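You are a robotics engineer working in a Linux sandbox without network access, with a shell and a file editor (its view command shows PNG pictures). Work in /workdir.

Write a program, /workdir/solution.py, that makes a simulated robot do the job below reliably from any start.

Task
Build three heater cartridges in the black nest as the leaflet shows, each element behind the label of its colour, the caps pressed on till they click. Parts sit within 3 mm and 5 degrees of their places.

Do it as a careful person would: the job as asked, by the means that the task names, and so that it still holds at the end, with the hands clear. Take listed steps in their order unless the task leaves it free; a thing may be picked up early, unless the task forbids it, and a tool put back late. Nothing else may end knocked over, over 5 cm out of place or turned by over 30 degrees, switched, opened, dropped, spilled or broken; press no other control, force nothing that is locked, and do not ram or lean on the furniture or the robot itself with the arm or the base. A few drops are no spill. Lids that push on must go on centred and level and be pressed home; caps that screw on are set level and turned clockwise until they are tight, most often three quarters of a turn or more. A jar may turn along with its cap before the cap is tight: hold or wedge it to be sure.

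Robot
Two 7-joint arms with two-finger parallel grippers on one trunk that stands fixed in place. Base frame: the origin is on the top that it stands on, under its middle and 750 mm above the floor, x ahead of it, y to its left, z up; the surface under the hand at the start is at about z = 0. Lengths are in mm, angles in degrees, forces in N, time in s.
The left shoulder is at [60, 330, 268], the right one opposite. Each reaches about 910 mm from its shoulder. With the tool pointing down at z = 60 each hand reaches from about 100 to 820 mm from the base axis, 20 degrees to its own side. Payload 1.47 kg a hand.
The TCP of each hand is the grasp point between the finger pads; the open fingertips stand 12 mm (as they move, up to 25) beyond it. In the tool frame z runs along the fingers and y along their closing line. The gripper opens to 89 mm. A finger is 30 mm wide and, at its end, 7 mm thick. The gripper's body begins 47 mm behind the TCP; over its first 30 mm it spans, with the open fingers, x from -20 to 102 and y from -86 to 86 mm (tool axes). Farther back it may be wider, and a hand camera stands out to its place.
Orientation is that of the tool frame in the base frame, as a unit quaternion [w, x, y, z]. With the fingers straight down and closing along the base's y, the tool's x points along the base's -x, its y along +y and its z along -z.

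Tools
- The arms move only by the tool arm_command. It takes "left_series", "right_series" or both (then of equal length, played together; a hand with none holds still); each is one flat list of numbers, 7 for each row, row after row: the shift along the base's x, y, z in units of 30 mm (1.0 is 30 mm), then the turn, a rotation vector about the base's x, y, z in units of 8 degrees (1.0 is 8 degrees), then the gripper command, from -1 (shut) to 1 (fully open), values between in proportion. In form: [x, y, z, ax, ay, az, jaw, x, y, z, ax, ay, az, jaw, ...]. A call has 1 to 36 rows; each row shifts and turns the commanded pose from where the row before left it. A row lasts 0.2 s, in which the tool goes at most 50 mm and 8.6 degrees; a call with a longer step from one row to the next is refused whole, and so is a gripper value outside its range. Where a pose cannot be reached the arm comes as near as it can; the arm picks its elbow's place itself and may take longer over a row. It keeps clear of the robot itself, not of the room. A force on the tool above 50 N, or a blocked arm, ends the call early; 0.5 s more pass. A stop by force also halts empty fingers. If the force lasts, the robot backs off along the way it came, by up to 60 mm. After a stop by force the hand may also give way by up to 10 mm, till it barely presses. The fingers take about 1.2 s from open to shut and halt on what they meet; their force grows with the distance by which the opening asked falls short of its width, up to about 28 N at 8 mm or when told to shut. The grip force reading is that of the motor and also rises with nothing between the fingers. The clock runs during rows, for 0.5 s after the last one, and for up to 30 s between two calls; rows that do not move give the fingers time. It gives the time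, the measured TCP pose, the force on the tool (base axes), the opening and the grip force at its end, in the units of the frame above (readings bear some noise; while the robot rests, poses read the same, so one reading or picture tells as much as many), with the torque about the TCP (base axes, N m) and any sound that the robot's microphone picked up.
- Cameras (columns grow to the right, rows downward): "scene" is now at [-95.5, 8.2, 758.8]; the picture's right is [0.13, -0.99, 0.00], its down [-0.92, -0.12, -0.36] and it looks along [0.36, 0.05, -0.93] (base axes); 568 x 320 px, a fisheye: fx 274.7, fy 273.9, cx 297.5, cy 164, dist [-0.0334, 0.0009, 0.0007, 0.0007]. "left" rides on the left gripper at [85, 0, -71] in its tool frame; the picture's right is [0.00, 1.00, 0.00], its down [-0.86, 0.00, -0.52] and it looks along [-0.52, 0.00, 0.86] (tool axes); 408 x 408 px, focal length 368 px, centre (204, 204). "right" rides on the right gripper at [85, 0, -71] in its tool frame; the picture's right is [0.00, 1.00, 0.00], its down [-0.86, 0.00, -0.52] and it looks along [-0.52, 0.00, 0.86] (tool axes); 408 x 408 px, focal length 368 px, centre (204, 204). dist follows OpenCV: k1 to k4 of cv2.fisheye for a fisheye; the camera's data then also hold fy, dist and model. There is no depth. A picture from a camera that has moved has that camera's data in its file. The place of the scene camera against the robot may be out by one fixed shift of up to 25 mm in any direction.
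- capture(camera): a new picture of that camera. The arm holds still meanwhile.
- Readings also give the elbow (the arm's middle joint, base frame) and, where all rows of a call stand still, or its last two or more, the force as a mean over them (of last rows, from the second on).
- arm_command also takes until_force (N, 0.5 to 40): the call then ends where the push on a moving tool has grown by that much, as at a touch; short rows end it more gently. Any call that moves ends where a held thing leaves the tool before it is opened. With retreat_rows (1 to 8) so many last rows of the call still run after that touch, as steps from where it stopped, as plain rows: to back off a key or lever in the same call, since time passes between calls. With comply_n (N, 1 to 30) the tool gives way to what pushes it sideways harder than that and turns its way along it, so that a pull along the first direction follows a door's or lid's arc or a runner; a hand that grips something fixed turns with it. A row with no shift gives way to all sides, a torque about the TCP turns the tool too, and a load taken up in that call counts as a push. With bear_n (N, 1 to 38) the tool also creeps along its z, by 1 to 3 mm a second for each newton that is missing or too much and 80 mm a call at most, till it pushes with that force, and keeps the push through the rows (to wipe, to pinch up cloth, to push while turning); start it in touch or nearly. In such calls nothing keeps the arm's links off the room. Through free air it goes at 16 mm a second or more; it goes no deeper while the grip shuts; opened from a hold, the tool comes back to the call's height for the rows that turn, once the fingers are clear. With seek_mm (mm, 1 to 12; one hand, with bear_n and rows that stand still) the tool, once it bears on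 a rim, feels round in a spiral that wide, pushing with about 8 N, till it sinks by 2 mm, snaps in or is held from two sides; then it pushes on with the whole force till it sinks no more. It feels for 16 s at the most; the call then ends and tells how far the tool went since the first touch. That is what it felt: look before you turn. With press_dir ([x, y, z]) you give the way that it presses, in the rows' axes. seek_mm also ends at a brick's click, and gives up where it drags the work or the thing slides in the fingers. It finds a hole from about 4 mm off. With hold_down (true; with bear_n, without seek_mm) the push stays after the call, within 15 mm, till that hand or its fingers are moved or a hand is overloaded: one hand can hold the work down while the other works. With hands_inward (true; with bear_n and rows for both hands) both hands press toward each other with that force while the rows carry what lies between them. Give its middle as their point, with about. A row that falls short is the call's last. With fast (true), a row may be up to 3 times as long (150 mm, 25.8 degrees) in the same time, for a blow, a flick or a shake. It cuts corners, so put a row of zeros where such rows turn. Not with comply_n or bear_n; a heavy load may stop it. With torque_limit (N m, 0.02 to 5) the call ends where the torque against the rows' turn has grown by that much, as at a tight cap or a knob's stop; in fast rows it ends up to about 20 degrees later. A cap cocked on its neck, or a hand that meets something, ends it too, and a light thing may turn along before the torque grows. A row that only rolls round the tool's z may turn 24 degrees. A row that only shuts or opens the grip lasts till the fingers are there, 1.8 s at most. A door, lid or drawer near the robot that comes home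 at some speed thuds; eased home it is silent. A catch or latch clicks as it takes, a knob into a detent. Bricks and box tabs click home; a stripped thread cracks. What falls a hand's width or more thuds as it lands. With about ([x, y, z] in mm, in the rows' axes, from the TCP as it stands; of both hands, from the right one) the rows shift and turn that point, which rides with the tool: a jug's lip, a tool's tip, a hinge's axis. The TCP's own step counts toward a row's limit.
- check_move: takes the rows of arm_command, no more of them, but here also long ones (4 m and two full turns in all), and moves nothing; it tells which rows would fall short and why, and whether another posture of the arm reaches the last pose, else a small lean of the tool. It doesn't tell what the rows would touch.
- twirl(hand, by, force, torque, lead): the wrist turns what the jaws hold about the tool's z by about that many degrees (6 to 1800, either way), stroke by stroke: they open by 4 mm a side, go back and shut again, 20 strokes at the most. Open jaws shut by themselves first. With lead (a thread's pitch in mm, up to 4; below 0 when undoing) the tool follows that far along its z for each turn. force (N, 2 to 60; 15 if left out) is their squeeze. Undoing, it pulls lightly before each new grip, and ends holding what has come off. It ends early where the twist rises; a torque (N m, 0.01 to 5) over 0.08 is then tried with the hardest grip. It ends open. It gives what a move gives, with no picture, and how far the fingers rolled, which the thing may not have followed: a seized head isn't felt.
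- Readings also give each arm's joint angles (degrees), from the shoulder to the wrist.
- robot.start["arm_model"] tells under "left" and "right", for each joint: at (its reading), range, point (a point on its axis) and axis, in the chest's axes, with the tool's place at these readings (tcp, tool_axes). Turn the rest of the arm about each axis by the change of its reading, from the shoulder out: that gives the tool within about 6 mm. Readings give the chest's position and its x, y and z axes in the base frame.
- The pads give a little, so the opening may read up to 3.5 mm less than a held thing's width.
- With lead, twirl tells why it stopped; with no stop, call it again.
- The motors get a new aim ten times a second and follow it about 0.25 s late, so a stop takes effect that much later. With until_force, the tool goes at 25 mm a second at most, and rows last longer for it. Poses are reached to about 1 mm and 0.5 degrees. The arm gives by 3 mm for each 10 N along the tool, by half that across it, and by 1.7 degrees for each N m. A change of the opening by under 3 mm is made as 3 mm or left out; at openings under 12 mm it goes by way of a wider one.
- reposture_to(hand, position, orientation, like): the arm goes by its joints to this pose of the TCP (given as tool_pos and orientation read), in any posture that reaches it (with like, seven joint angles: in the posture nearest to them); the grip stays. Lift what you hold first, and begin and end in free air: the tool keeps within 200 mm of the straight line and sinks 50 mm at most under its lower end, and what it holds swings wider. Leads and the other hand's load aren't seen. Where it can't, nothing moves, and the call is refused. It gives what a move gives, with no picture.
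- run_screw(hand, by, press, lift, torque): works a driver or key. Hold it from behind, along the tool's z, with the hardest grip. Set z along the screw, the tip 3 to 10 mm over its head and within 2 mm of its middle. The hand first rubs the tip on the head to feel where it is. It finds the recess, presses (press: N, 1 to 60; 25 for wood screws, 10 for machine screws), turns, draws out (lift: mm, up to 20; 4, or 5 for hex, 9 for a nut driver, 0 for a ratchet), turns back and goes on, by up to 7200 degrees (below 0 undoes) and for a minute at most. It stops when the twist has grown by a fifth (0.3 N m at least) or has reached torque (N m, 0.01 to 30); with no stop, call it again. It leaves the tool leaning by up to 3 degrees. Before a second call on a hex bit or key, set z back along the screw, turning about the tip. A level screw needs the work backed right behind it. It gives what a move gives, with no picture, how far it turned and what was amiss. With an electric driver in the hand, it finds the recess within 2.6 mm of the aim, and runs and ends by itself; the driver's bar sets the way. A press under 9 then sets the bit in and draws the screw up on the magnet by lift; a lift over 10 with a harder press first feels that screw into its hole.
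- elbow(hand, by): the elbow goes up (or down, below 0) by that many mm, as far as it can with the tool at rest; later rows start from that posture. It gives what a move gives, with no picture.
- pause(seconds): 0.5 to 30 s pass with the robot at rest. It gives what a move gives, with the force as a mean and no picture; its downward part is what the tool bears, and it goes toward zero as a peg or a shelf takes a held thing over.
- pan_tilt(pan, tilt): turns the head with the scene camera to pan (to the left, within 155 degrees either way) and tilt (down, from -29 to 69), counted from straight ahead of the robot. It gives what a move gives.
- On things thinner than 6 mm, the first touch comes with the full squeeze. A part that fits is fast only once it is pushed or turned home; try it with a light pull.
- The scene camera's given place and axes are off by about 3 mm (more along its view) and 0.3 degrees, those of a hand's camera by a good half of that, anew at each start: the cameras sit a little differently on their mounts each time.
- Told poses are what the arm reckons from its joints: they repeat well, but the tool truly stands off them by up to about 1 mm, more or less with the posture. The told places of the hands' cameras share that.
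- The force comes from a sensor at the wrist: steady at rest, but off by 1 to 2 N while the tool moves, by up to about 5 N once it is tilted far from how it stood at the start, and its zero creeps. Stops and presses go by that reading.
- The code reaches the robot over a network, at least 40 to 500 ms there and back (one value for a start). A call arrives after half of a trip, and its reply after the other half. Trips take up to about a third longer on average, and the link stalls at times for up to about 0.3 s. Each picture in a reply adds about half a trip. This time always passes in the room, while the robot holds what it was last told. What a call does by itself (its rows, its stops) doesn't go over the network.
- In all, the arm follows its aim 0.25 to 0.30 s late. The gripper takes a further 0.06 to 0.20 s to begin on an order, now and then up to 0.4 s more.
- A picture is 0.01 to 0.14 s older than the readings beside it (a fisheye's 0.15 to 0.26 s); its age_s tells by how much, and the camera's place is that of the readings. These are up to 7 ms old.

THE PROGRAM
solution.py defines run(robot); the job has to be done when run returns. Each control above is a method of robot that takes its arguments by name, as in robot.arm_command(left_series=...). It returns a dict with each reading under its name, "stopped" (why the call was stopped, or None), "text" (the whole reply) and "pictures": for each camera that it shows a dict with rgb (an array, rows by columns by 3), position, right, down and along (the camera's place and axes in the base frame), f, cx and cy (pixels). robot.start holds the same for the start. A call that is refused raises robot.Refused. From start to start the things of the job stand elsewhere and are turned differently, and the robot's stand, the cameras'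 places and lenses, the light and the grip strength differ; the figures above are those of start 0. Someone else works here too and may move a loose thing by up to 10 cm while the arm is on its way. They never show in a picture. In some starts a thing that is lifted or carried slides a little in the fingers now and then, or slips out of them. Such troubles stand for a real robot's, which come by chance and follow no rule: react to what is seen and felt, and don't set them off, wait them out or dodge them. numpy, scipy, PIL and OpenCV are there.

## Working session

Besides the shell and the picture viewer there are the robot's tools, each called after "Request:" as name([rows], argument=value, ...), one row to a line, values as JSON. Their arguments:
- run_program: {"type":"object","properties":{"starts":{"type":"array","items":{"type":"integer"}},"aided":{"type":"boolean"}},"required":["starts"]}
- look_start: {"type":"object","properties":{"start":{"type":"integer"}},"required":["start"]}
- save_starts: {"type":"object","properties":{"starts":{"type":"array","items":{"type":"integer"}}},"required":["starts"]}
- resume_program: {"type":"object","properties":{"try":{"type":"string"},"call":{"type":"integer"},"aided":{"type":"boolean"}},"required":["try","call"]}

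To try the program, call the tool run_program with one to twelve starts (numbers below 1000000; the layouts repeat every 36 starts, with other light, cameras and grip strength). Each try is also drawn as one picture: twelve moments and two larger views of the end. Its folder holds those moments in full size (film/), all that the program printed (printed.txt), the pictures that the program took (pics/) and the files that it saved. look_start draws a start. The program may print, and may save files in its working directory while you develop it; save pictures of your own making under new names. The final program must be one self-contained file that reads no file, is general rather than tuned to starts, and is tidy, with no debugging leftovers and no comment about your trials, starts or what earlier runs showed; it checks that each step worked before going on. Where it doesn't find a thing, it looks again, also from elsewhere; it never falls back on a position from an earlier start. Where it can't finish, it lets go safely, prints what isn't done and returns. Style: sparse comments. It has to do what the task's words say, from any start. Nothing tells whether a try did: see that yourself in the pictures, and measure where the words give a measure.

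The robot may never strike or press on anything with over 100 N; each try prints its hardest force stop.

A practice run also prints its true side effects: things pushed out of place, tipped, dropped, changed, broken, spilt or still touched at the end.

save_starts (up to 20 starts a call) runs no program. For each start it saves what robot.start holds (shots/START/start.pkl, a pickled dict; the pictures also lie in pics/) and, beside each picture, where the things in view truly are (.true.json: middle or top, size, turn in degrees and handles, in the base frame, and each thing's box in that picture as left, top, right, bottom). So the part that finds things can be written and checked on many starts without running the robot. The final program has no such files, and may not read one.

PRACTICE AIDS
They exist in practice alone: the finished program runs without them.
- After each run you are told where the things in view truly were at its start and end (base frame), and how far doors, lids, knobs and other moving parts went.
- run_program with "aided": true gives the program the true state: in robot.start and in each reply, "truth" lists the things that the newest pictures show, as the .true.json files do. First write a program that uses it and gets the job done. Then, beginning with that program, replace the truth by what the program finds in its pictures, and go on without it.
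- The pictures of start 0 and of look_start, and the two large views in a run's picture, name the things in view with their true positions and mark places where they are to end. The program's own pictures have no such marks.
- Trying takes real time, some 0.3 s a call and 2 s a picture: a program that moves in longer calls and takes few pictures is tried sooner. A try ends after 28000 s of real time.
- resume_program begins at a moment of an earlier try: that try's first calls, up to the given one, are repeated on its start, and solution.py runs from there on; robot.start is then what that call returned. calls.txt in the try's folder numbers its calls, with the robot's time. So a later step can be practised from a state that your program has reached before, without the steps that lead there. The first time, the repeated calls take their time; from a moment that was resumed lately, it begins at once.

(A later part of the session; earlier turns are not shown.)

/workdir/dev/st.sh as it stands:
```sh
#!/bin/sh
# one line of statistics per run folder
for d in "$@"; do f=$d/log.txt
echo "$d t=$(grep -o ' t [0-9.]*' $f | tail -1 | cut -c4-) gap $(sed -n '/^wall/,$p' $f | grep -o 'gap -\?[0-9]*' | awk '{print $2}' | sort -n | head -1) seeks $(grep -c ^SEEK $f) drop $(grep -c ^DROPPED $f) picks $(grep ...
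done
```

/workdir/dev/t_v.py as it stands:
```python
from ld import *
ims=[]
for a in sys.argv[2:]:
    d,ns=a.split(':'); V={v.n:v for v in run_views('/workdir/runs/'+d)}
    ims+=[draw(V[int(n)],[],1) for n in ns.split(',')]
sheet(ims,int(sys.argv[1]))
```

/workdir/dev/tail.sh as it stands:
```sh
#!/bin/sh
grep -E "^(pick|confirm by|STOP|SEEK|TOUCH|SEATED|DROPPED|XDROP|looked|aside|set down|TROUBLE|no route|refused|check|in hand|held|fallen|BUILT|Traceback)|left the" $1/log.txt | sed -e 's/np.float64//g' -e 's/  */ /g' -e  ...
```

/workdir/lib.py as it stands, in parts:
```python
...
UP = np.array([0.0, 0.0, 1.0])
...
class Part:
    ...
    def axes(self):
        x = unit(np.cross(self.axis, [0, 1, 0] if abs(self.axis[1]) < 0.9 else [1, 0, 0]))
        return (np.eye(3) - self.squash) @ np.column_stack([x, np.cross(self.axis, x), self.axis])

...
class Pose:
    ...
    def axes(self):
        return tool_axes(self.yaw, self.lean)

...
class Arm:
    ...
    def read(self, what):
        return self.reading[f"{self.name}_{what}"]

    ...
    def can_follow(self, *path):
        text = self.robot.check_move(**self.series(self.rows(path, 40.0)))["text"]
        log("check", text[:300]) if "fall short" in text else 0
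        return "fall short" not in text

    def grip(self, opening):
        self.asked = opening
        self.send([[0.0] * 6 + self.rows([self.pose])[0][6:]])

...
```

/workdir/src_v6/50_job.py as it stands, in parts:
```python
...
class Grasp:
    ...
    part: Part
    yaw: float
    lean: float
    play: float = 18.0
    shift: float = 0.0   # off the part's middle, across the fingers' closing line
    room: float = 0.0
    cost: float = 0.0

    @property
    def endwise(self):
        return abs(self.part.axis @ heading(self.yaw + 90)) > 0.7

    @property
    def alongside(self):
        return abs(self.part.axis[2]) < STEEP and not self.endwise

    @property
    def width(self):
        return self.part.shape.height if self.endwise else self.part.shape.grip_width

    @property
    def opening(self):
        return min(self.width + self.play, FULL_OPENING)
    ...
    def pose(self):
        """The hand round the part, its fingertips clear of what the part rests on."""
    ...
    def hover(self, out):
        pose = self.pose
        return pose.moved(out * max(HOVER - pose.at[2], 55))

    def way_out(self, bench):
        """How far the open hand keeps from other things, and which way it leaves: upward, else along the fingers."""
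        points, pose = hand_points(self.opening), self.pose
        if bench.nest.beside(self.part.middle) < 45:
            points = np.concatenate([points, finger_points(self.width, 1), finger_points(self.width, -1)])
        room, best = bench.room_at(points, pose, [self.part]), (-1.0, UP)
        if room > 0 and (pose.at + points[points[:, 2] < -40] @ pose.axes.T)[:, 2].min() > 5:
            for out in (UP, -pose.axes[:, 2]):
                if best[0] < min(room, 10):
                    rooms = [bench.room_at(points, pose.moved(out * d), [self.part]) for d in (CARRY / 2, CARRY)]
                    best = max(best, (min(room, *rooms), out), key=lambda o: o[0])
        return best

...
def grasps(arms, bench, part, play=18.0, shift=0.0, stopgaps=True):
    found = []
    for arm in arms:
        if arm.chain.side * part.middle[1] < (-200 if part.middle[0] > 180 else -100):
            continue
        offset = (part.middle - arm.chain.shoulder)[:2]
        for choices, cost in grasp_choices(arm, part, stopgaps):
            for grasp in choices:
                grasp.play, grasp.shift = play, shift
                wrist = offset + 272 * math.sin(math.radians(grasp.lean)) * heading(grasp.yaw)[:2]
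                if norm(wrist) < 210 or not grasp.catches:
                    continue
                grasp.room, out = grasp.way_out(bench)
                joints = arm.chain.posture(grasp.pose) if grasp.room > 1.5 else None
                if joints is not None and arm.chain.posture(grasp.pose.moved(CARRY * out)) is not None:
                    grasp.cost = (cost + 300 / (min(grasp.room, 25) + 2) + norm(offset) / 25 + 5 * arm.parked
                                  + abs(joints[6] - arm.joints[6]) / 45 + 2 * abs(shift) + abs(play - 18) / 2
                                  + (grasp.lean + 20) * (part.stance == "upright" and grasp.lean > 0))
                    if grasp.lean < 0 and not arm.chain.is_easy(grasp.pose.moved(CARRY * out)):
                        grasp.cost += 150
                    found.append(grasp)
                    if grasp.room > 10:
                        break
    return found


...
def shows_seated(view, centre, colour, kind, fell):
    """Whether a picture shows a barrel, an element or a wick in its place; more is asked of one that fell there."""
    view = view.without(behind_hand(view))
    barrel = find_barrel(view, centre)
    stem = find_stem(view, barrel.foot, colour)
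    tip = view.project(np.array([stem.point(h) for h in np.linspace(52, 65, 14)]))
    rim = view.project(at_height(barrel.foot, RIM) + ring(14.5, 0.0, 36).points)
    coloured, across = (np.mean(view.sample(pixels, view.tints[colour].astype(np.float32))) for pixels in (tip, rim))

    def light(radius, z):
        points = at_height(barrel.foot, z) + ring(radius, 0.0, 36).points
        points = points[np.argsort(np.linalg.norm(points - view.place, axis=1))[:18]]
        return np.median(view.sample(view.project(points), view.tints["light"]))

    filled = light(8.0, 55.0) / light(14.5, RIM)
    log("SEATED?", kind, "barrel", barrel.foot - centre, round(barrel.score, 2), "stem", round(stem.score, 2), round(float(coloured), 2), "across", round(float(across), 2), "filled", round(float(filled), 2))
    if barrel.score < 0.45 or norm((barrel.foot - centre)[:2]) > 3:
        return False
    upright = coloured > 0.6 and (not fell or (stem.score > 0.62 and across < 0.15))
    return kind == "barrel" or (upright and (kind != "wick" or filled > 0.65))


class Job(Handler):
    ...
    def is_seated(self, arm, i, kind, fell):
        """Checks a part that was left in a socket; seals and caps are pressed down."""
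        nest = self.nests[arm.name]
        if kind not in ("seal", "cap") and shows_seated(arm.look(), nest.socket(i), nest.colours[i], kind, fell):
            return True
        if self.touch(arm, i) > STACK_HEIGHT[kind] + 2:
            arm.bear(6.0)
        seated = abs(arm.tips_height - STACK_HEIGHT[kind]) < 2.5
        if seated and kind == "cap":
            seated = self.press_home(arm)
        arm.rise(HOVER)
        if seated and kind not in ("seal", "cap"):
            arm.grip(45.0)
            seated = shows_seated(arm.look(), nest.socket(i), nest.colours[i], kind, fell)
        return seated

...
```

Request:
run_program(starts=[11,33,28,7,16,27,30,34,35,1,6,14], aided=true)

```text
start 11: the program ran to its end; ended at 812 s after 445 calls; force stops 0; side effects: none; picture: runs/021_start11/film.png
truly, at the start (base frame, mm): cartridge barrel middle [374.0, 253.0, 26.0], turned 130.0 degrees; red heater element middle [157.0, 180.0, 33.0], turned -74.0 degrees; wick tube middle [259.0, -283.0, 20.0], turned 163.0 degrees; silicone seal middle [202.0, -265.0, 4.0], turned 153.0 degrees; cartridge barrel middle [292.0, 110.0, 26.0], turned -23.0 degrees; yellow heater element middle [350.0, 113.0, 33.0], turned 120.0 degrees; wick tube middle [303.0, -154.0, 20.0], turned -7.0 degrees; silicone seal middle [-73.0, -289.0, 4.0], turned -126.0 degrees; cartridge barrel middle [316.0, -46.0, 26.0], turned -48.0 degrees; blue heater element middle [227.0, 165.0, 33.0], turned 176.0 degrees; wick tube middle [366.0, -173.0, 20.0], turned 25.0 degrees; silicone seal middle [152.0, -197.0, 4.0], turned -155.0 degrees; end cap middle [58.0, -223.0, 8.0], turned -97.0 degrees; end cap middle [312.0, -246.0, 8.0], turned -99.0 degrees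; end cap middle [190.0, -404.0, 8.0], turned -122.0 degrees; leaflet middle [522.0, -110.0, 133.0], turned -92.0 degrees
truly, at the end (base frame, mm): cartridge barrel middle [197.0, 32.0, 32.0], turned 86.0 degrees; red heater element middle [197.0, 32.0, 43.0], turned -65.0 degrees; cartridge barrel middle [197.0, -29.0, 32.0], turned -49.0 degrees; yellow heater element middle [197.0, -29.0, 43.0], turned 93.0 degrees; cartridge barrel middle [196.0, -93.0, 32.0], turned -65.0 degrees; end cap middle [197.0, 32.0, 59.0], turned -73.0 degrees; end cap middle [196.0, -93.0, 59.0], turned -58.0 degrees; end cap middle [197.0, -29.0, 59.0], turned -27.0 degrees; stock carton middle [547.0, -550.0, 50.0], turned -87.0 degrees; leaflet middle [522.0, -110.0, 133.0], turned -92.0 degrees
All three cartridges are built.

start 33: the program ran to its end; ended at 520 s after 265 calls; force stops 0; side effects: none; picture: runs/021_start33/film.png
truly, at the start (base frame, mm): cartridge barrel middle [390.0, 101.0, 26.0], turned -126.0 degrees; red heater element middle [327.0, 380.0, 33.0], turned -105.0 degrees; wick tube middle [202.0, 239.0, 20.0], turned -8.0 degrees; silicone seal middle [427.0, -55.0, 4.0], turned 78.0 degrees; cartridge barrel middle [471.0, 198.0, 26.0], turned 4.0 degrees; yellow heater element middle [347.0, 277.0, 33.0], turned -109.0 degrees; wick tube middle [343.0, -247.0, 20.0], turned 69.0 degrees; silicone seal middle [139.0, -280.0, 4.0], turned -16.0 degrees; cartridge barrel middle [242.0, -16.0, 26.0], turned 151.0 degrees; blue heater element middle [289.0, 308.0, 33.0], turned 17.0 degrees; wick tube middle [214.0, 106.0, 20.0], turned -42.0 degrees; silicone seal middle [421.0, 27.0, 4.0], turned -45.0 degrees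; end cap middle [94.0, -157.0, 8.0], turned -83.0 degrees; end cap middle [233.0, -108.0, 8.0], turned -113.0 degrees; end cap middle [403.0, -217.0, 8.0], turned -96.0 degrees; leaflet middle [621.0, 36.0, 133.0], turned -89.0 degrees
truly, at the end (base frame, mm): cartridge barrel middle [297.0, 120.0, 32.0], turned -134.0 degrees; red heater element middle [296.0, 181.0, 43.0], turned -143.0 degrees; wick tube middle [296.0, 120.0, 35.0], turned -48.0 degrees; silicone seal middle [296.0, 120.0, 59.0], turned 82.0 degrees; cartridge barrel middle [296.0, 58.0, 32.0], turned -9.0 degrees; yellow heater element middle [296.0, 120.0, 43.0], turned -140.0 degrees; wick tube middle [296.0, 58.0, 35.0], turned 106.0 degrees; silicone seal middle [139.0, -280.0, 4.0], turned -16.0 degrees; cartridge barrel middle [297.0, 181.0, 32.0], turned -180.0 degrees; blue heater element middle [296.0, 57.0, 43.0], turned -18.0 degrees; wick tube middle [297.0, 182.0, 35.0], turned -30.0 degrees; silicone seal middle [296.0, 181.0, 59.0], turned -38.0 degrees; end cap middle [94.0, -157.0, 8.0], turned -83.0 degrees; end cap middle [233.0, -108.0, 8.0], turned -113.0 degrees; end cap middle [403.0, -217.0, 8.0], turned -96.0 degrees; stock carton middle [647.0, -400.0, 50.0], turned -87.0 degrees
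Stopped: the seal is out of reach
Not done: still to be fitted are 1 x seal, 3 x cap

start 28: the program ran to its end; ended at 891 s after 421 calls; force stops 0; side effects: none; picture: runs/021_start28/film.png
truly, at the start (base frame, mm): cartridge barrel middle [109.0, 69.0, 26.0], turned 164.0 degrees; red heater element middle [173.0, 230.0, 33.0], turned 177.0 degrees; wick tube middle [109.0, -253.0, 20.0], turned -55.0 degrees; silicone seal middle [210.0, -143.0, 4.0], turned -164.0 degrees; cartridge barrel middle [348.0, 213.0, 26.0], turned -9.0 degrees; yellow heater element middle [221.0, 354.0, 33.0], turned -50.0 degrees; wick tube middle [374.0, 85.0, 20.0], turned 14.0 degrees; silicone seal middle [192.0, -203.0, 4.0], turned 5.0 degrees; cartridge barrel middle [326.0, -31.0, 26.0], turned 180.0 degrees; blue heater element middle [239.0, 269.0, 33.0], turned -95.0 degrees; silicone seal middle [387.0, -195.0, 4.0], turned -70.0 degrees; end cap middle [248.0, -217.0, 8.0], turned -125.0 degrees; end cap middle [330.0, -209.0, 8.0], turned -76.0 degrees; end cap middle [236.0, -304.0, 8.0], turned -98.0 degrees; stock carton middle [597.0, -500.0, 50.0], turned -87.0 degrees; leaflet middle [565.0, -7.0, 133.0], turned -88.0 degrees
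truly, at the end (base frame, mm): cartridge barrel middle [247.0, -42.0, 32.0], turned 180.0 degrees; red heater element middle [247.0, 83.0, 43.0], turned 169.0 degrees; cartridge barrel middle [247.0, 83.0, 32.0], turned -40.0 degrees; yellow heater element middle [247.0, 20.0, 43.0], turned -116.0 degrees; wick tube middle [247.0, 83.0, 35.0], turned -9.0 degrees; cartridge barrel middle [247.0, 20.0, 32.0], turned 175.0 degrees; blue heater element middle [247.0, -41.0, 43.0], turned -136.0 degrees; wick tube middle [247.0, 20.0, 35.0], turned -66.0 degrees; end cap middle [247.0, -42.0, 59.0], turned -99.0 degrees; end cap middle [247.0, 20.0, 59.0], turned -38.0 degrees; end cap middle [247.0, 83.0, 59.0], turned -40.0 degrees; stock carton middle [597.0, -500.0, 50.0], turned -87.0 degrees
All three cartridges are built.

start 7: the program ran to its end; ended at 641 s after 386 calls; force stops 0; side effects: none; picture: runs/021_start7/film.png
truly, at the start (base frame, mm): cartridge barrel middle [271.0, 193.0, 26.0], turned -155.0 degrees; red heater element middle [302.0, 252.0, 33.0], turned -89.0 degrees; wick tube middle [205.0, -24.0, 20.0], turned -7.0 degrees; silicone seal middle [390.0, 27.0, 4.0], turned -107.0 degrees; cartridge barrel middle [379.0, 182.0, 26.0], turned -74.0 degrees; yellow heater element middle [462.0, 312.0, 33.0], turned -37.0 degrees; wick tube middle [392.0, -156.0, 20.0], turned 48.0 degrees; silicone seal middle [48.0, -230.0, 4.0], turned -100.0 degrees; cartridge barrel middle [192.0, 68.0, 26.0], turned -66.0 degrees; blue heater element middle [84.0, 210.0, 33.0], turned -50.0 degrees; wick tube middle [248.0, -142.0, 20.0], turned -68.0 degrees; silicone seal middle [408.0, -62.0, 4.0], turned 150.0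 degrees; end cap middle [264.0, -224.0, 8.0], turned -101.0 degrees; end cap middle [399.0, -229.0, 8.0], turned 39.0 degrees; end cap middle [298.0, -310.0, 8.0], turned -98.0 degrees; leaflet middle [556.0, 43.0, 133.0], turned -89.0 degrees
truly, at the end (base frame, mm): cartridge barrel middle [297.0, -42.0, 32.0], turned 174.0 degrees; red heater element middle [297.0, 83.0, 43.0], turned -110.0 degrees; wick tube middle [297.0, 83.0, 35.0], turned 12.0 degrees; silicone seal middle [298.0, 20.0, 59.0], turned -100.0 degrees; cartridge barrel middle [297.0, 20.0, 32.0], turned -102.0 degrees; yellow heater element middle [298.0, 20.0, 43.0], turned -94.0 degrees; wick tube middle [298.0, 20.0, 35.0], turned 85.0 degrees; cartridge barrel middle [297.0, 83.0, 32.0], turned -46.0 degrees; blue heater element middle [297.0, -42.0, 43.0], turned -27.0 degrees; wick tube middle [298.0, -42.0, 35.0], turned -58.0 degrees; silicone seal middle [297.0, 83.0, 59.0], turned -180.0 degrees; end cap middle [297.0, -42.0, 59.0], turned -77.0 degrees; end cap middle [297.0, 83.0, 59.0], turned 82.0 degrees; end cap middle [297.0, 20.0, 59.0], turned -47.0 degrees; stock carton middle [647.0, -500.0, 50.0], turned -87.0 degrees
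All three cartridges are built.

start 16: the program ran to its end; ended at 701 s after 405 calls; force stops 0; side effects: none; picture: runs/021_start16/film.png
truly, at the start (base frame, mm): cartridge barrel middle [275.0, 305.0, 26.0], turned 21.0 degrees; wick tube middle [393.0, 11.0, 20.0], turned -114.0 degrees; yellow heater element middle [415.0, 387.0, 33.0], turned -104.0 degrees; wick tube middle [597.0, -215.0, 20.0], turned -47.0 degrees; silicone seal middle [72.0, 37.0, 4.0], turned 151.0 degrees; cartridge barrel middle [431.0, 144.0, 26.0], turned -103.0 degrees; blue heater element middle [159.0, 270.0, 33.0], turned -174.0 degrees; wick tube middle [206.0, 80.0, 20.0], turned -73.0 degrees; silicone seal middle [67.0, -188.0, 4.0], turned 24.0 degrees; end cap middle [151.0, -103.0, 8.0], turned -119.0 degrees; end cap middle [402.0, -135.0, 8.0], turned -63.0 degrees; end cap middle [322.0, -135.0, 8.0], turned -110.0 degrees; leaflet middle [624.0, 110.0, 133.0], turned -88.0 degrees
truly, at the end (base frame, mm): cartridge barrel middle [298.0, 182.0, 32.0], turned -4.0 degrees; red heater element middle [297.0, 183.0, 43.0], turned -112.0 degrees; wick tube middle [297.0, 121.0, 35.0], turned -116.0 degrees; silicone seal middle [297.0, 183.0, 59.0], turned 27.0 degrees; cartridge barrel middle [297.0, 120.0, 32.0], turned 99.0 degrees; yellow heater element middle [297.0, 121.0, 43.0], turned -149.0 degrees; wick tube middle [297.0, 183.0, 35.0], turned -52.0 degrees; end cap middle [298.0, 182.0, 59.0], turned -127.0 degrees; end cap middle [297.0, 58.0, 59.0], turned -41.0 degrees; end cap middle [297.0, 120.0, 59.0], turned -90.0 degrees; stock carton middle [647.0, -400.0, 50.0], turned -87.0 degrees
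All three cartridges are built.

start 27: the program ran to its end; ended at 740 s after 438 calls; force stops 0; side effects: none; picture: runs/021_start27/film.png
truly, at the start (base frame, mm): cartridge barrel middle [166.0, -90.0, 26.0], turned 134.0 degrees; red heater element middle [170.0, 313.0, 33.0], turned -141.0 degrees; wick tube middle [12.0, -160.0, 20.0], turned -133.0 degrees; silicone seal middle [163.0, 154.0, 4.0], turned -96.0 degrees; cartridge barrel middle [274.0, 272.0, 26.0], turned -123.0 degrees; yellow heater element middle [406.0, 263.0, 33.0], turned -106.0 degrees; wick tube middle [324.0, -103.0, 20.0], turned 51.0 degrees; cartridge barrel middle [342.0, 201.0, 26.0], turned -127.0 degrees; blue heater element middle [308.0, 351.0, 33.0], turned 144.0 degrees; wick tube middle [421.0, 173.0, 20.0], turned -154.0 degrees; silicone seal middle [411.0, 60.0, 4.0], turned -173.0 degrees; end cap middle [250.0, -159.0, 8.0], turned -96.0 degrees; end cap middle [444.0, -120.0, 8.0], turned -119.0 degrees; end cap middle [312.0, -316.0, 8.0], turned -112.0 degrees; leaflet middle [580.0, 164.0, 133.0], turned -85.0 degrees; stock carton middle [647.0, -450.0, 50.0], turned -87.0 degrees
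truly, at the end (base frame, mm): cartridge barrel middle [297.0, 8.0, 32.0], turned 128.0 degrees; red heater element middle [298.0, 131.0, 43.0], turned -171.0 degrees; wick tube middle [297.0, 8.0, 35.0], turned -119.0 degrees; silicone seal middle [297.0, 8.0, 59.0], turned -88.0 degrees; cartridge barrel middle [297.0, 132.0, 32.0], turned -144.0 degrees; yellow heater element middle [297.0, 70.0, 43.0], turned -151.0 degrees; silicone seal middle [298.0, 132.0, 59.0], turned -149.0 degrees; cartridge barrel middle [297.0, 70.0, 32.0], turned -154.0 degrees; blue heater element middle [297.0, 8.0, 43.0], turned 92.0 degrees; silicone seal middle [297.0, 70.0, 59.0], turned 177.0 degrees; end cap middle [297.0, 70.0, 59.0], turned -79.0 degrees; end cap middle [297.0, 132.0, 59.0], turned -84.0 degrees; end cap middle [297.0, 8.0, 59.0], turned -60.0 degrees; stock carton middle [647.0, -450.0, 50.0], turned -87.0 degrees
All three cartridges are built.

start 30: the program ran to its end; ended at 675 s after 396 calls; force stops 0; side effects: none; picture: runs/021_start30/film.png
truly, at the start (base frame, mm): cartridge barrel middle [397.0, -75.0, 26.0], turned 172.0 degrees; red heater element middle [351.0, 129.0, 33.0], turned -59.0 degrees; wick tube middle [422.0, -143.0, 20.0], turned 25.0 degrees; silicone seal middle [325.0, -275.0, 4.0], turned -70.0 degrees; cartridge barrel middle [36.0, 202.0, 26.0], turned 156.0 degrees; yellow heater element middle [446.0, 168.0, 33.0], turned -66.0 degrees; wick tube middle [216.0, 20.0, 20.0], turned 88.0 degrees; silicone seal middle [258.0, -320.0, 4.0], turned 163.0 degrees; cartridge barrel middle [359.0, 348.0, 26.0], turned -39.0 degrees; blue heater element middle [221.0, 212.0, 33.0], turned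 29.0 degrees; wick tube middle [380.0, 20.0, 20.0], turned 144.0 degrees; silicone seal middle [376.0, -146.0, 4.0], turned 7.0 degrees; end cap middle [228.0, -225.0, 8.0], turned -65.0 degrees; end cap middle [202.0, -389.0, 8.0], turned 55.0 degrees; end cap middle [399.0, -370.0, 8.0], turned -84.0 degrees; leaflet middle [610.0, -35.0, 133.0], turned -91.0 degrees
truly, at the end (base frame, mm): cartridge barrel middle [297.0, -30.0, 32.0], turned 168.0 degrees; red heater element middle [298.0, 32.0, 43.0], turned -75.0 degrees; cartridge barrel middle [297.0, -92.0, 32.0], turned -154.0 degrees; yellow heater element middle [297.0, -29.0, 43.0], turned -89.0 degrees; wick tube middle [298.0, 32.0, 35.0], turned 105.0 degrees; cartridge barrel middle [297.0, 32.0, 32.0], turned -94.0 degrees; blue heater element middle [297.0, -92.0, 43.0], turned 10.0 degrees; wick tube middle [298.0, -29.0, 35.0], turned 119.0 degrees; end cap middle [297.0, -30.0, 59.0], turned -45.0 degrees; end cap middle [297.0, 32.0, 59.0], turned 134.0 degrees; end cap middle [297.0, -92.0, 59.0], turned -32.0 degrees; stock carton middle [647.0, -550.0, 50.0], turned -87.0 degrees
All three cartridges are built.

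start 34: the program ran to its end; ended at 599 s after 364 calls; force stops 0; side effects: none; picture: runs/021_start34/film.png
truly, at the start (base frame, mm): cartridge barrel middle [185.0, 68.0, 26.0], turned -28.0 degrees; red heater element middle [296.0, 319.0, 33.0], turned -108.0 degrees; wick tube middle [354.0, 36.0, 20.0], turned -176.0 degrees; silicone seal middle [350.0, -147.0, 4.0], turned 127.0 degrees; cartridge barrel middle [483.0, 343.0, 26.0], turned 5.0 degrees; yellow heater element middle [261.0, 181.0, 33.0], turned -94.0 degrees; wick tube middle [426.0, 31.0, 20.0], turned -157.0 degrees; silicone seal middle [135.0, -86.0, 4.0], turned 158.0 degrees; cartridge barrel middle [347.0, 227.0, 26.0], turned 151.0 degrees; blue heater element middle [354.0, 306.0, 33.0], turned -98.0 degrees; wick tube middle [148.0, -161.0, 20.0], turned -55.0 degrees; silicone seal middle [232.0, -190.0, 4.0], turned 163.0 degrees; end cap middle [326.0, -244.0, 8.0], turned -68.0 degrees; end cap middle [214.0, -295.0, 8.0], turned -60.0 degrees; end cap middle [379.0, -338.0, 8.0], turned -76.0 degrees; leaflet middle [623.0, 101.0, 133.0], turned -90.0 degrees
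truly, at the end (base frame, mm): cartridge barrel middle [297.0, 82.0, 32.0], turned -9.0 degrees; red heater element middle [297.0, 83.0, 43.0], turned -152.0 degrees; wick tube middle [296.0, 20.0, 35.0], turned -176.0 degrees; cartridge barrel middle [297.0, -42.0, 32.0], turned -55.0 degrees; yellow heater element middle [296.0, 20.0, 43.0], turned -115.0 degrees; wick tube middle [297.0, 83.0, 35.0], turned -156.0 degrees; silicone seal middle [296.0, 20.0, 59.0], turned 142.0 degrees; cartridge barrel middle [296.0, 20.0, 32.0], turned 116.0 degrees; blue heater element middle [297.0, -42.0, 43.0], turned -156.0 degrees; end cap middle [297.0, -42.0, 59.0], turned -35.0 degrees; end cap middle [297.0, 82.0, 59.0], turned -13.0 degrees; end cap middle [296.0, 20.0, 59.0], turned -19.0 degrees; stock carton middle [647.0, -500.0, 50.0], turned -87.0 degrees
All three cartridges are built.

start 35: the program ran to its end; ended at 603 s after 387 calls; force stops 0; side effects: none; picture: runs/021_start35/film.png
truly, at the start (base frame, mm): cartridge barrel middle [463.0, 388.0, 26.0], turned -32.0 degrees; red heater element middle [351.0, 228.0, 33.0], turned -105.0 degrees; wick tube middle [182.0, -32.0, 20.0], turned 97.0 degrees; cartridge barrel middle [292.0, 244.0, 26.0], turned 163.0 degrees; yellow heater element middle [381.0, 318.0, 33.0], turned -149.0 degrees; wick tube middle [421.0, -326.0, 20.0], turned 163.0 degrees; silicone seal middle [367.0, 71.0, 4.0], turned -21.0 degrees; cartridge barrel middle [117.0, 140.0, 26.0], turned 117.0 degrees; blue heater element middle [209.0, 310.0, 33.0], turned -75.0 degrees; wick tube middle [355.0, -196.0, 20.0], turned -167.0 degrees; silicone seal middle [384.0, 137.0, 4.0], turned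 55.0 degrees; end cap middle [98.0, -204.0, 8.0], turned -101.0 degrees; end cap middle [266.0, -196.0, 8.0], turned 80.0 degrees; end cap middle [310.0, -265.0, 8.0], turned -100.0 degrees; leaflet middle [580.0, 104.0, 133.0], turned -103.0 degrees
truly, at the end (base frame, mm): cartridge barrel middle [297.0, 70.0, 32.0], turned -89.0 degrees; red heater element middle [297.0, 132.0, 43.0], turned -118.0 degrees; wick tube middle [297.0, 132.0, 35.0], turned 122.0 degrees; silicone seal middle [297.0, 132.0, 59.0], turned -165.0 degrees; cartridge barrel middle [297.0, 132.0, 32.0], turned 145.0 degrees; yellow heater element middle [298.0, 70.0, 43.0], turned 164.0 degrees; cartridge barrel middle [297.0, 8.0, 32.0], turned 138.0 degrees; silicone seal middle [297.0, 8.0, 59.0], turned 53.0 degrees; end cap middle [297.0, 132.0, 59.0], turned -93.0 degrees; end cap middle [297.0, 8.0, 59.0], turned 103.0 degrees; end cap middle [297.0, 70.0, 59.0], turned -98.0 degrees; stock carton middle [647.0, -450.0, 50.0], turned -87.0 degrees
All three cartridges are built.

start 1: the program ran to its end; ended at 685 s after 402 calls; force stops 0; side effects: none; picture: runs/021_start1/film.png
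truly, at the start (base frame, mm): cartridge barrel middle [169.0, -48.0, 26.0], turned -105.0 degrees; red heater element middle [288.0, 205.0, 33.0], turned -68.0 degrees; cartridge barrel middle [99.0, 62.0, 26.0], turned -148.0 degrees; yellow heater element middle [446.0, 260.0, 33.0], turned -85.0 degrees; wick tube middle [134.0, -108.0, 20.0], turned 14.0 degrees; silicone seal middle [469.0, -413.0, 4.0], turned 178.0 degrees; cartridge barrel middle [285.0, 370.0, 26.0], turned -169.0 degrees; blue heater element middle [153.0, 180.0, 33.0], turned -107.0 degrees; wick tube middle [217.0, 19.0, 20.0], turned -18.0 degrees; end cap middle [199.0, -314.0, 8.0], turned -103.0 degrees; end cap middle [389.0, -270.0, 8.0], turned -53.0 degrees; end cap middle [280.0, -362.0, 8.0], turned -80.0 degrees; leaflet middle [612.0, -128.0, 133.0], turned -95.0 degrees; stock carton middle [647.0, -550.0, 50.0], turned -87.0 degrees
truly, at the end (base frame, mm): cartridge barrel middle [297.0, -30.0, 32.0], turned -89.0 degrees; cartridge barrel middle [297.0, -92.0, 32.0], turned 115.0 degrees; cartridge barrel middle [297.0, 32.0, 32.0], turned 128.0 degrees; blue heater element middle [297.0, -93.0, 43.0], turned -95.0 degrees; wick tube middle [298.0, -29.0, 35.0], turned -22.0 degrees; silicone seal middle [298.0, -29.0, 59.0], turned 137.0 degrees; end cap middle [297.0, 32.0, 59.0], turned -53.0 degrees; end cap middle [297.0, -30.0, 59.0], turned -11.0 degrees; end cap middle [297.0, -92.0, 59.0], turned -27.0 degrees; leaflet middle [612.0, -128.0, 133.0], turned -95.0 degrees; stock carton middle [647.0, -550.0, 50.0], turned -87.0 degrees
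All three cartridges are built.

start 6: the program ran to its end; ended at 765 s after 454 calls; force stops 0; side effects: none; picture: runs/021_start6/film.png
truly, at the start (base frame, mm): cartridge barrel middle [391.0, 103.0, 26.0], turned -71.0 degrees; red heater element middle [429.0, 353.0, 33.0], turned -56.0 degrees; wick tube middle [431.0, 8.0, 20.0], turned 106.0 degrees; silicone seal middle [197.0, 40.0, 4.0], turned -178.0 degrees; yellow heater element middle [270.0, 321.0, 33.0], turned -71.0 degrees; wick tube middle [150.0, -54.0, 20.0], turned 1.0 degrees; silicone seal middle [409.0, 178.0, 4.0], turned 173.0 degrees; cartridge barrel middle [349.0, 255.0, 26.0], turned 146.0 degrees; blue heater element middle [214.0, 281.0, 33.0], turned -6.0 degrees; wick tube middle [449.0, -62.0, 20.0], turned -115.0 degrees; silicone seal middle [376.0, -10.0, 4.0], turned -93.0 degrees; end cap middle [117.0, -128.0, 8.0], turned -77.0 degrees; end cap middle [220.0, -188.0, 8.0], turned -110.0 degrees; end cap middle [350.0, -148.0, 8.0], turned 98.0 degrees; leaflet middle [619.0, -55.0, 133.0], turned -94.0 degrees
truly, at the end (base frame, mm): cartridge barrel middle [298.0, 70.0, 32.0], turned -84.0 degrees; silicone seal middle [197.0, 40.0, 4.0], turned -178.0 degrees; cartridge barrel middle [296.0, 8.0, 32.0], turned -170.0 degrees; cartridge barrel middle [297.0, 132.0, 32.0], turned 123.0 degrees; end cap middle [117.0, -128.0, 8.0], turned -77.0 degrees; end cap middle [220.0, -188.0, 8.0], turned -110.0 degrees; end cap middle [350.0, -148.0, 8.0], turned 98.0 degrees; stock carton middle [647.0, -450.0, 50.0], turned -87.0 degrees
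Stopped: a part was not found: wick
Not done: still to be fitted are 1 x wick, 3 x seal, 3 x cap

start 14: the program ran to its end; ended at 782 s after 440 calls; force stops 0; side effects: none; picture: runs/021_start14/film.png
truly, at the start (base frame, mm): cartridge barrel middle [95.0, 224.0, 26.0], turned 122.0 degrees; red heater element middle [210.0, 248.0, 33.0], turned -92.0 degrees; wick tube middle [332.0, -119.0, 20.0], turned 168.0 degrees; silicone seal middle [118.0, -173.0, 4.0], turned -166.0 degrees; cartridge barrel middle [234.0, -66.0, 26.0], turned -47.0 degrees; yellow heater element middle [270.0, 257.0, 33.0], turned 177.0 degrees; wick tube middle [150.0, 31.0, 20.0], turned 147.0 degrees; silicone seal middle [391.0, 3.0, 4.0], turned 79.0 degrees; cartridge barrel middle [585.0, 247.0, 26.0], turned -125.0 degrees; blue heater element middle [171.0, 158.0, 33.0], turned -83.0 degrees; wick tube middle [191.0, -412.0, 20.0], turned 60.0 degrees; silicone seal middle [419.0, -309.0, 4.0], turned 47.0 degrees; end cap middle [170.0, -247.0, 8.0], turned -62.0 degrees; end cap middle [315.0, -328.0, 8.0], turned -30.0 degrees; end cap middle [253.0, -179.0, 8.0], turned -81.0 degrees; leaflet middle [614.0, -11.0, 133.0], turned -92.0 degrees
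truly, at the end (base frame, mm): red heater element middle [297.0, 81.0, 43.0], turned -109.0 degrees; cartridge barrel middle [297.0, 81.0, 32.0], turned -27.0 degrees; yellow heater element middle [298.0, 20.0, 43.0], turned 135.0 degrees; wick tube middle [297.0, 81.0, 35.0], turned 165.0 degrees; cartridge barrel middle [297.0, 20.0, 32.0], turned 102.0 degrees; end cap middle [297.0, 81.0, 59.0], turned -40.0 degrees; end cap middle [297.0, 20.0, 59.0], turned 26.0 degrees; end cap middle [296.0, -43.0, 59.0], turned -72.0 degrees; stock carton middle [647.0, -500.0, 50.0], turned -87.0 degrees
All three cartridges are built.
```

```bash
cd /workdir; sh dev/st.sh runs/021_*; sh dev/tail.sh runs/021_start33 12 200; echo; grep -n "^pick\|DROP\|^aside\|BUILT\|SEATED\|^STOP\|^SEEK\|^TOUCH\|^fallen" runs/021_start6/log.txt | cut -c1-170 | tail -28
```

```text
runs/021_start1 t=684.8 gap 111 seeks 5 drop 0 picks 20 aside 4 refused 0 noroute 0 looked 1 thud 0  
runs/021_start11 t=811.7 gap 91 seeks 12 drop 0 picks 23 aside 7 refused 0 noroute 1 looked 0 thud 0  
runs/021_start14 t=781.5 gap 65 seeks 6 drop 0 picks 24 aside 7 refused 0 noroute 0 looked 0 thud 0  
runs/021_start16 t=701.3 gap 22 seeks 8 drop 0 picks 21 aside 5 refused 0 noroute 0 looked 1 thud 0  
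runs/021_start27 t=739.5 gap 23 seeks 8 drop 1 picks 21 aside 4 refused 2 noroute 0 looked 2 thud 0  
runs/021_start28 t=891.1 gap 52 seeks 3 drop 0 picks 22 aside 7 refused 0 noroute 0 looked 0 thud 0  
runs/021_start30 t=675.4 gap 146 seeks 7 drop 0 picks 19 aside 4 refused 0 noroute 0 looked 0 thud 0  
runs/021_start33 t=520.0 gap 36 seeks 6 drop 0 picks 14 aside 1 refused 0 noroute 0 looked 0 thud 0  TROUBLE the seal is out of reach
runs/021_start34 t=598.7 gap 40 seeks 5 drop 0 picks 17 aside 2 refused 0 noroute 0 looked 0 thud 0  
runs/021_start35 t=602.7 gap 22 seeks 4 drop 1 picks 19 aside 4 refused 0 noroute 0 looked 1 thud 0  
runs/021_start6 t=764.8 gap 60 seeks 3 drop 0 picks 11 aside 2 refused 4 noroute 0 looked 92 thud 0  TROUBLE a part was not found: wick
runs/021_start7 t=640.8 gap 57 seeks 5 drop 0 picks 19 aside 3 refused 0 noroute 0 looked 1 thud 0  
pick seal upright [426.5 -56.0 0. ] left -61.4 0 cost 33.2
held [ 0.0 0. 26.3] [ 0. 0. -1.] seen [-0.8 -0.0 0. ] 0.9
in hand [-0.0 0.0 0. ] 0.9 0.9 w 22.4
STOP seal [ 0.0 0.0 65.9] tips 67.2
STOP seal [ 0.0 -0.3 56.7] tips 58.0
TOUCH 63.0
BUILT seal 1
pick seal upright [ 137.9 -280.4 0. ] right 32.4 36 cost 111.5
check right hand would fall short: row 2, 3, 4 (row 2: the arm would meet the robot's body; short by 16.0 mm and 0.0 degrees; another posture of the arm reaches the last pose)
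pick seal upright [ 137.9 -280.5 0. ] right 32.4 36 cost 106.5
check right hand would fall short: row 2, 3, 4 (row 2: the arm would meet the robot's body; short by 16.0 mm and 0.0 degrees; another posture of the arm reaches the last pose)
TROUBLE the seal is out of reach

211:pick blue upright [214.69 280.97   0.  ] left -17.59 12 cost 49.61
222:aside Pose(at=array([300.35, 261.08,  76.75]), yaw=-16.0, lean=11.83757773450347) upright [295.51 262.47  33.  ]
230:pick blue upright [295.51 262.47   0.  ] left -16.0 0 cost 20.91
249:STOP blue [-0.18 -0.67  9.92] tips 62.09
253:SEATED? blue barrel [ -0.2    0.62 -18.  ] 0.6 stem 0.9 1.0 across 0.07 filled 0.17
254:BUILT blue 0
255:pick wick upright [150.44 -56.     0.  ] left -76.81 0 cost 26.98
274:STOP wick [ 0.38 -0.34 73.5 ] tips 101.51
276:SEEK wick [-0.47 -0.14 46.91] tips 74.93
279:STOP wick [ 0.36 -0.16 43.3 ] tips 71.33
283:SEATED? wick barrel [ -0.45   0.95 -18.  ] 0.75 stem 0.62 1.0 across 0.06 filled 0.75
284:BUILT wick 2
285:pick wick upright [432.83   7.46   0.  ] left -70.86 0 cost 32.89
304:STOP wick [ 0.22 -0.76 73.68] tips 101.62
306:SEEK wick [-1.16  0.36 48.31] tips 76.23
309:STOP wick [ 0.73 -0.22 47.48] tips 75.42
313:SEATED? wick barrel [  0.27   0.23 -18.  ] 0.64 stem 0.8 1.0 across 0.04 filled 0.71
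314:BUILT wick 1
315:pick wick upright [450.8  -61.29   0.  ] left -165.04 0 cost 39.21
334:STOP wick [ 0.16  0.15 73.02] tips 101.52
336:SEEK wick [-0.25  0.12 29.42] tips 57.92
340:SEATED? wick barrel [ -1.07   0.28 -18.  ] 0.65 stem 0.95 1.0 across 0.06 filled 0.54
344:TOUCH 58.11
348:SEATED? wick barrel [ -1.08   0.2  -18.  ] 0.64 stem 0.9 1.0 across 0.05 filled 0.56
363:fallen wick 3 []
376:fallen wick 6 []
615:fallen wick 3 []
628:fallen wick 6 []
```

```bash
cd /workdir; for r in 016 020 021; do echo == $r; grep -A14 "^pick seal upright \[ *13[789]" runs/${r}_start33/log.txt | cut -c1-200 | head -16; done; cd dev; grep -n "^PIC" ../runs/021_start6/log.txt | awk -F: '$1>275 && $1<350' | tr '\n' ' '
```

```text
== 016
pick seal upright [ 137.55 -280.52    0.  ] right 32.59 36 cost 99.51 back 45
swing [-25. -37.  -0. 133.   0.  84.  -2.] [ 0.  0. -0. -0. -0.  0. -0.]
left at [322.7 453.  330.6] err [-0.13  0.54  0.6 ] F [-0.5, -0.2, -0.2] w 18.4 0.0 t 581.0 gap 699 
swing [ 33. -28.   0. 166.   0.  79.   0.] [-1.  0.  1.  0.  0. -0. -0.]
right at [ 155.4 -268.5  106.6] err [-0.14  0.51 -0.31] F [1.3, -0.7, 0.0] w 45.2 0.0 t 582.9 gap 48 
PIC 67 right
confirm seal [ 137.55 -280.52    0.  ] [ 138.38 -280.62    0.  ] upright 0.97
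right at [ 193.9 -244.9  106.3] err [ 0.16  0.33 -0.61] F [1.2, -0.6, 0.1] w 42.4 0.1 t 586.5 gap 77 
right at [ 146.9 -275.1   30.2] err [ 0.06  0.11 -0.09] F [1.3, -0.5, 0.1] w 42.0 0.1 t 591.3 gap 91 
right at [ 146.9 -275.1   30.4] err [0.06 0.11 0.11] F [1.2, -0.5, 0.3] w 22.4 12.9 t 593.5 gap 91 
PIC 68 right
held [ 9.53  0.   30.85] [-0.59  0.   -0.81] seen [-0.64 -0.14 -0.  ] 0.74
right at [ 146.8 -275.2   36.5] err [ -0.04   0.01 -93.79] F [1.4, -0.5, 0.0] w 22.4 13.4 t 595.3 gap 86 right hand out of reach, approached as far as the arm can: row 1 (row 1: the arm would meet the
aside Pose(at=array([ 276.6 , -194.75,   30.56]), yaw=32.0, lean=35.97254967622176) upright [ 267.77 -200.27    4.  ]
swing [ 32.  -2.   0. 137.   0.  81.   0.] [-2.  0.  2. -0. -0.  0. -0.]
== 020
pick seal upright [ 137.15 -280.52    0.  ] right 32.73 33 cost 91.56
swing [-25. -37.  -0. 133.   0.  84. -90.] [ 1. -0. -0. -0. -0.  0.  1.]
left at [322.5 452.4 330.2] err [-0.33 -0.06  0.2 ] F [-0.3, -0.5, 0.6] w 18.4 0.1 t 887.2 gap 699 
swing [ 33. -32.   0. 167.   0.  78.   0.] [-0.  0.  1.  0.  0. -0. -0.]
right at [ 156.2 -267.8  109.2] err [-0.45  0.19 -0.54] F [1.3, -0.3, 0.5] w 36.8 0.0 t 889.2 gap 36 
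PIC 100 right
confirm seal [ 137.15 -280.52    0.  ] [ 138.   -280.46   -0.  ] upright 0.97
right at [ 152.4 -271.1  124.4] err [ 0.78  0.6  -0.6 ] F [1.4, -0.4, 0.3] w 33.6 0.0 t 892.2 gap 26 
right at [ 151.9 -271.2   30.3] err [ 0.28  0.5  -0.09] F [1.4, -0.4, 0.5] w 33.6 0.0 t 897.0 gap 84 
right at [ 151.8 -271.2   30.4] err [0.18 0.5  0.01] F [1.4, -0.1, 0.9] w 18.8 0.1 t 898.6 gap 84 
right at [ 151.8 -271.2   30.3] err [ 0.18  0.5  -0.09] F [1.3, -0.3, 0.7] w 33.6 0.0 t 900.2 gap 84 
right at [ 152.4 -271.2  124.7] err [ 0.78  0.5  -0.3 ] F [1.3, -0.2, 0.5] w 33.6 0.2 t 902.2 gap 27 
swing [ -8. -37.   0. 133.   0.  84.  -1.] [ 0.  0. -0. -0. -0.  0.  0.]
right at [ 348.  -370.6  330.1] err [ 0.82 -0.14  0.1 ] F [0.5, 0.3, -0.3] w 33.6 0.1 t 904.4 gap 84 
swing [ 75.  10.   0. 104.   0.  66. 135.] [-6.  0.  6. -0. -2.  0.  1.]
--
== 021
pick seal upright [ 137.93 -280.49    0.  ] right 32.48 36 cost 111.55
swing [-25. -37.  -0. 133.   0.  84. -15.] [ 1. -0. -1. -0. -0. -0.  0.]
left at [322.6 452.6 330.1] err [-0.23  0.14  0.1 ] F [0.1, -0.3, 0.3] w 18.4 0.0 t 509.7 gap 700 
swing [ 33. -30.   0. 167.   0.  79.   0.] [-1.  0.  1.  0.  0. -0. -0.]
right at [ 150.6 -272.3  106.3] err [-0.32 -0.08 -0.61] F [1.4, -0.7, 0.0] w 37.2 0.0 t 511.9 gap 44 
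PIC 63 right
confirm seal [ 137.93 -280.49    0.  ] [ 137.99 -280.57    0.  ] upright 0.97
check right hand would fall short: row 2, 3, 4 (row 2: the arm would meet the robot's body; short by 16.0 mm and 0.0 degrees; another posture of the arm reaches the last pose)
pick seal upright [ 137.99 -280.57    0.  ] right 32.42 36 cost 106.52
swing [ 32. -30.   0. 167.   0.  79.   0.] [-1.  0.  1. -0.  0. -0. -0.]
right at [ 151.1 -272.2  106.5] err [ 0.11  0.11 -0.41] F [1.5, -0.6, 0.1] w 37.2 0.1 t 514.6 gap 44 
PIC 64 right
confirm seal [ 137.99 -280.57    0.  ] [ 137.96 -280.44    0.  ] upright 0.97
check right hand would fall short: row 2, 3, 4 (row 2: the arm would meet the robot's body; short by 16.0 mm and 0.0 degrees; another posture of the arm reaches the last pose)
TROUBLE the seal is out of reach
right at [ 150.8 -272.3  125. ] err [-0.19  0.01  0.  ] F [1.2, -0.6, 0.1] w 61.2 0.0 t 517.9 gap 36 
282:PIC 50 left 288:PIC 51 left 293:PIC 52 left 298:PIC 53 left 312:PIC 54 left 318:PIC 55 left 323:PIC 56 left 328:PIC 57 left 339:PIC 58 left 347:PIC 59 left 
```

```bash
cd /workdir/dev; python3 t_v.py 4 021_start6:50,54,58,59; grep -h "SEATED? wick" ../runs/0{18,20,21}*/log.txt | awk '{print $NF}' | sort -n | head -20 | tr '\n' ' '; echo;  grep -h "SEATED? \(red\|blue\|yellow\)" ../runs/0{18,20,21}*/log.txt | awk '{print $NF}' | sort -n | tail -12 | tr '\n' ' '
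```

```text
0.17 0.2 0.2 0.2 0.54 0.56 0.61 0.63 0.66 0.69 0.69 0.71 0.71 0.71 0.72 0.73 0.73 0.73 0.73 0.74 
0.21 0.21 0.21 0.21 0.21 0.21 0.22 0.22 0.22 0.24 0.26 0.37 
```

View /workdir/v/a.png

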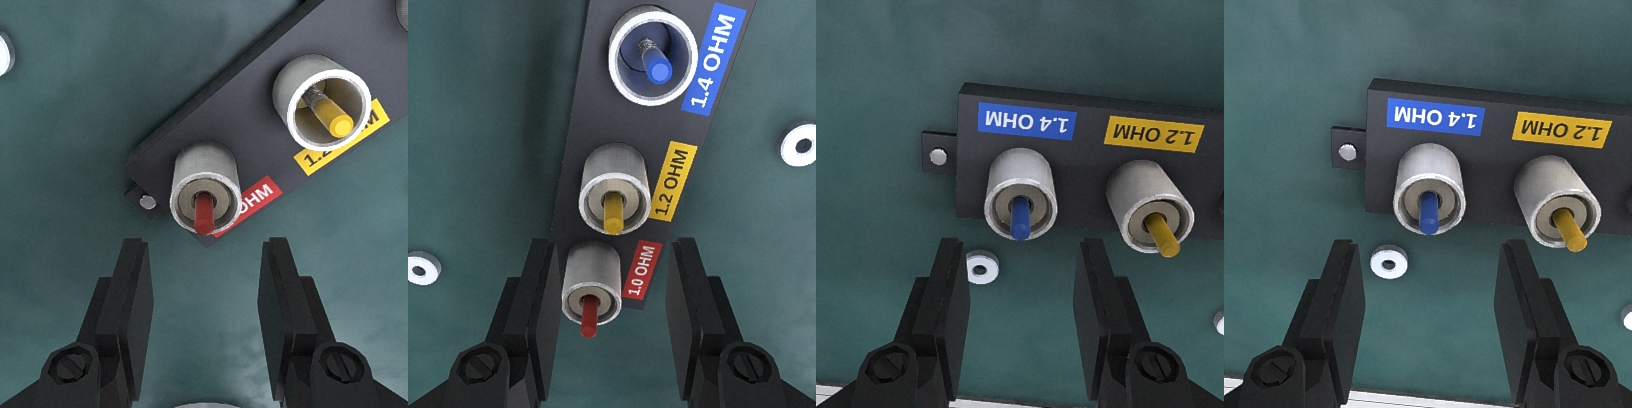

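```bash
cd /workdir; python3 - <<'EOF'
p='src/50_job.py'; s=open(p).read()
s=s.replace("filled > 0.65","filled > 0.4")
s=s.replace('''        if seated and kind not in ("seal", "cap"):
            arm.grip(45.0)''','''        if seated and fell and kind not in ("seal", "cap"):
            arm.grip(45.0)''')
s=s.replace('''    def way_out(self, bench):
        """How far the open hand keeps from other things, and which way it leaves: upward, else along the fingers."""''','''    @property
    def exits(self):
        """Upward, else along the fingers."""
        return [UP, -self.pose.axes[:, 2]] if self.lean else [UP]

    def way_out(self, bench, exits):
        """How far the open hand keeps from other things, and by which of the exits it leaves."""''')
s=s.replace("            for out in (UP, -pose.axes[:, 2]):\n","            for out in exits:\n")
s=s.replace("grasp.room, out = grasp.way_out(bench)\n                joints","grasp.room, out = grasp.way_out(bench, grasp.exits)\n                joints")
s=s.replace('''        room, out = grasp.way_out(bench)
        if room < 1 or not arm.can_follow(grasp.hover(out), grasp.pose):
''','''        room, out = grasp.way_out(bench, [out for out in grasp.exits if arm.can_follow(grasp.hover(out), grasp.pose)])
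        if room < 1:
''')
open(p,'w').write(s)
EOF
sh mk.sh; grep -n "way_out" src/50_job.py | cut -c1-150; grep -h -A3 "^refused\|^no route" runs/021_*/log.txt | grep "^refused\|^no route" | cut -c1-330
```

```text
77:    def way_out(self, bench, exits):
139:                grasp.room, out = grasp.way_out(bench, grasp.exits)
394:        room, out = grasp.way_out(bench, [out for out in grasp.exits if arm.can_follow(grasp.hover(out), grasp.pose)])
no route Pose(at=array([197.8, -29.1, 125. ]), yaw=80.34490334004951, lean=0.07393230192650771) Pose(at=array([ -85.06, -284.49,  118.69]), yaw=162.56967925898547, lean=21)
refused Pose(at=array([348.09, -42.11, 150.  ]), yaw=np.float64(91.81801768159289), lean=-60.94000206519816) [  22.9    -7.67   -0.87  154.38   88.95   55.03 -141.11] it found no way there; nothing moved
refused Pose(at=array([348.09, -42.11, 150.  ]), yaw=np.float64(91.81801768159289), lean=-60.94000206519816) [  22.9    -7.67   -0.87  154.38   88.95   55.03 -141.11] it found no way there; nothing moved
refused Pose(at=array([ 160.  , -166.08,  230.  ]), yaw=120, lean=0.0) [  78.6     6.87   -0.    108.35    0.     64.77 -161.4 ] it found no way there; nothing moved
refused Pose(at=array([ 160.  , -166.08,  230.  ]), yaw=120, lean=0.0) [  78.6     6.87   -0.    108.35    0.     64.77 -161.4 ] it found no way there; nothing moved
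refused Pose(at=array([ 160.  , -166.08,  230.  ]), yaw=120, lean=0.0) [  78.6     6.87   -0.    108.35    0.     64.77 -161.4 ] it found no way there; nothing moved
refused Pose(at=array([ 160.  , -166.08,  230.  ]), yaw=120, lean=0.0) [  78.6     6.87   -0.    108.35    0.     64.77 -161.4 ] it found no way there; nothing moved
```

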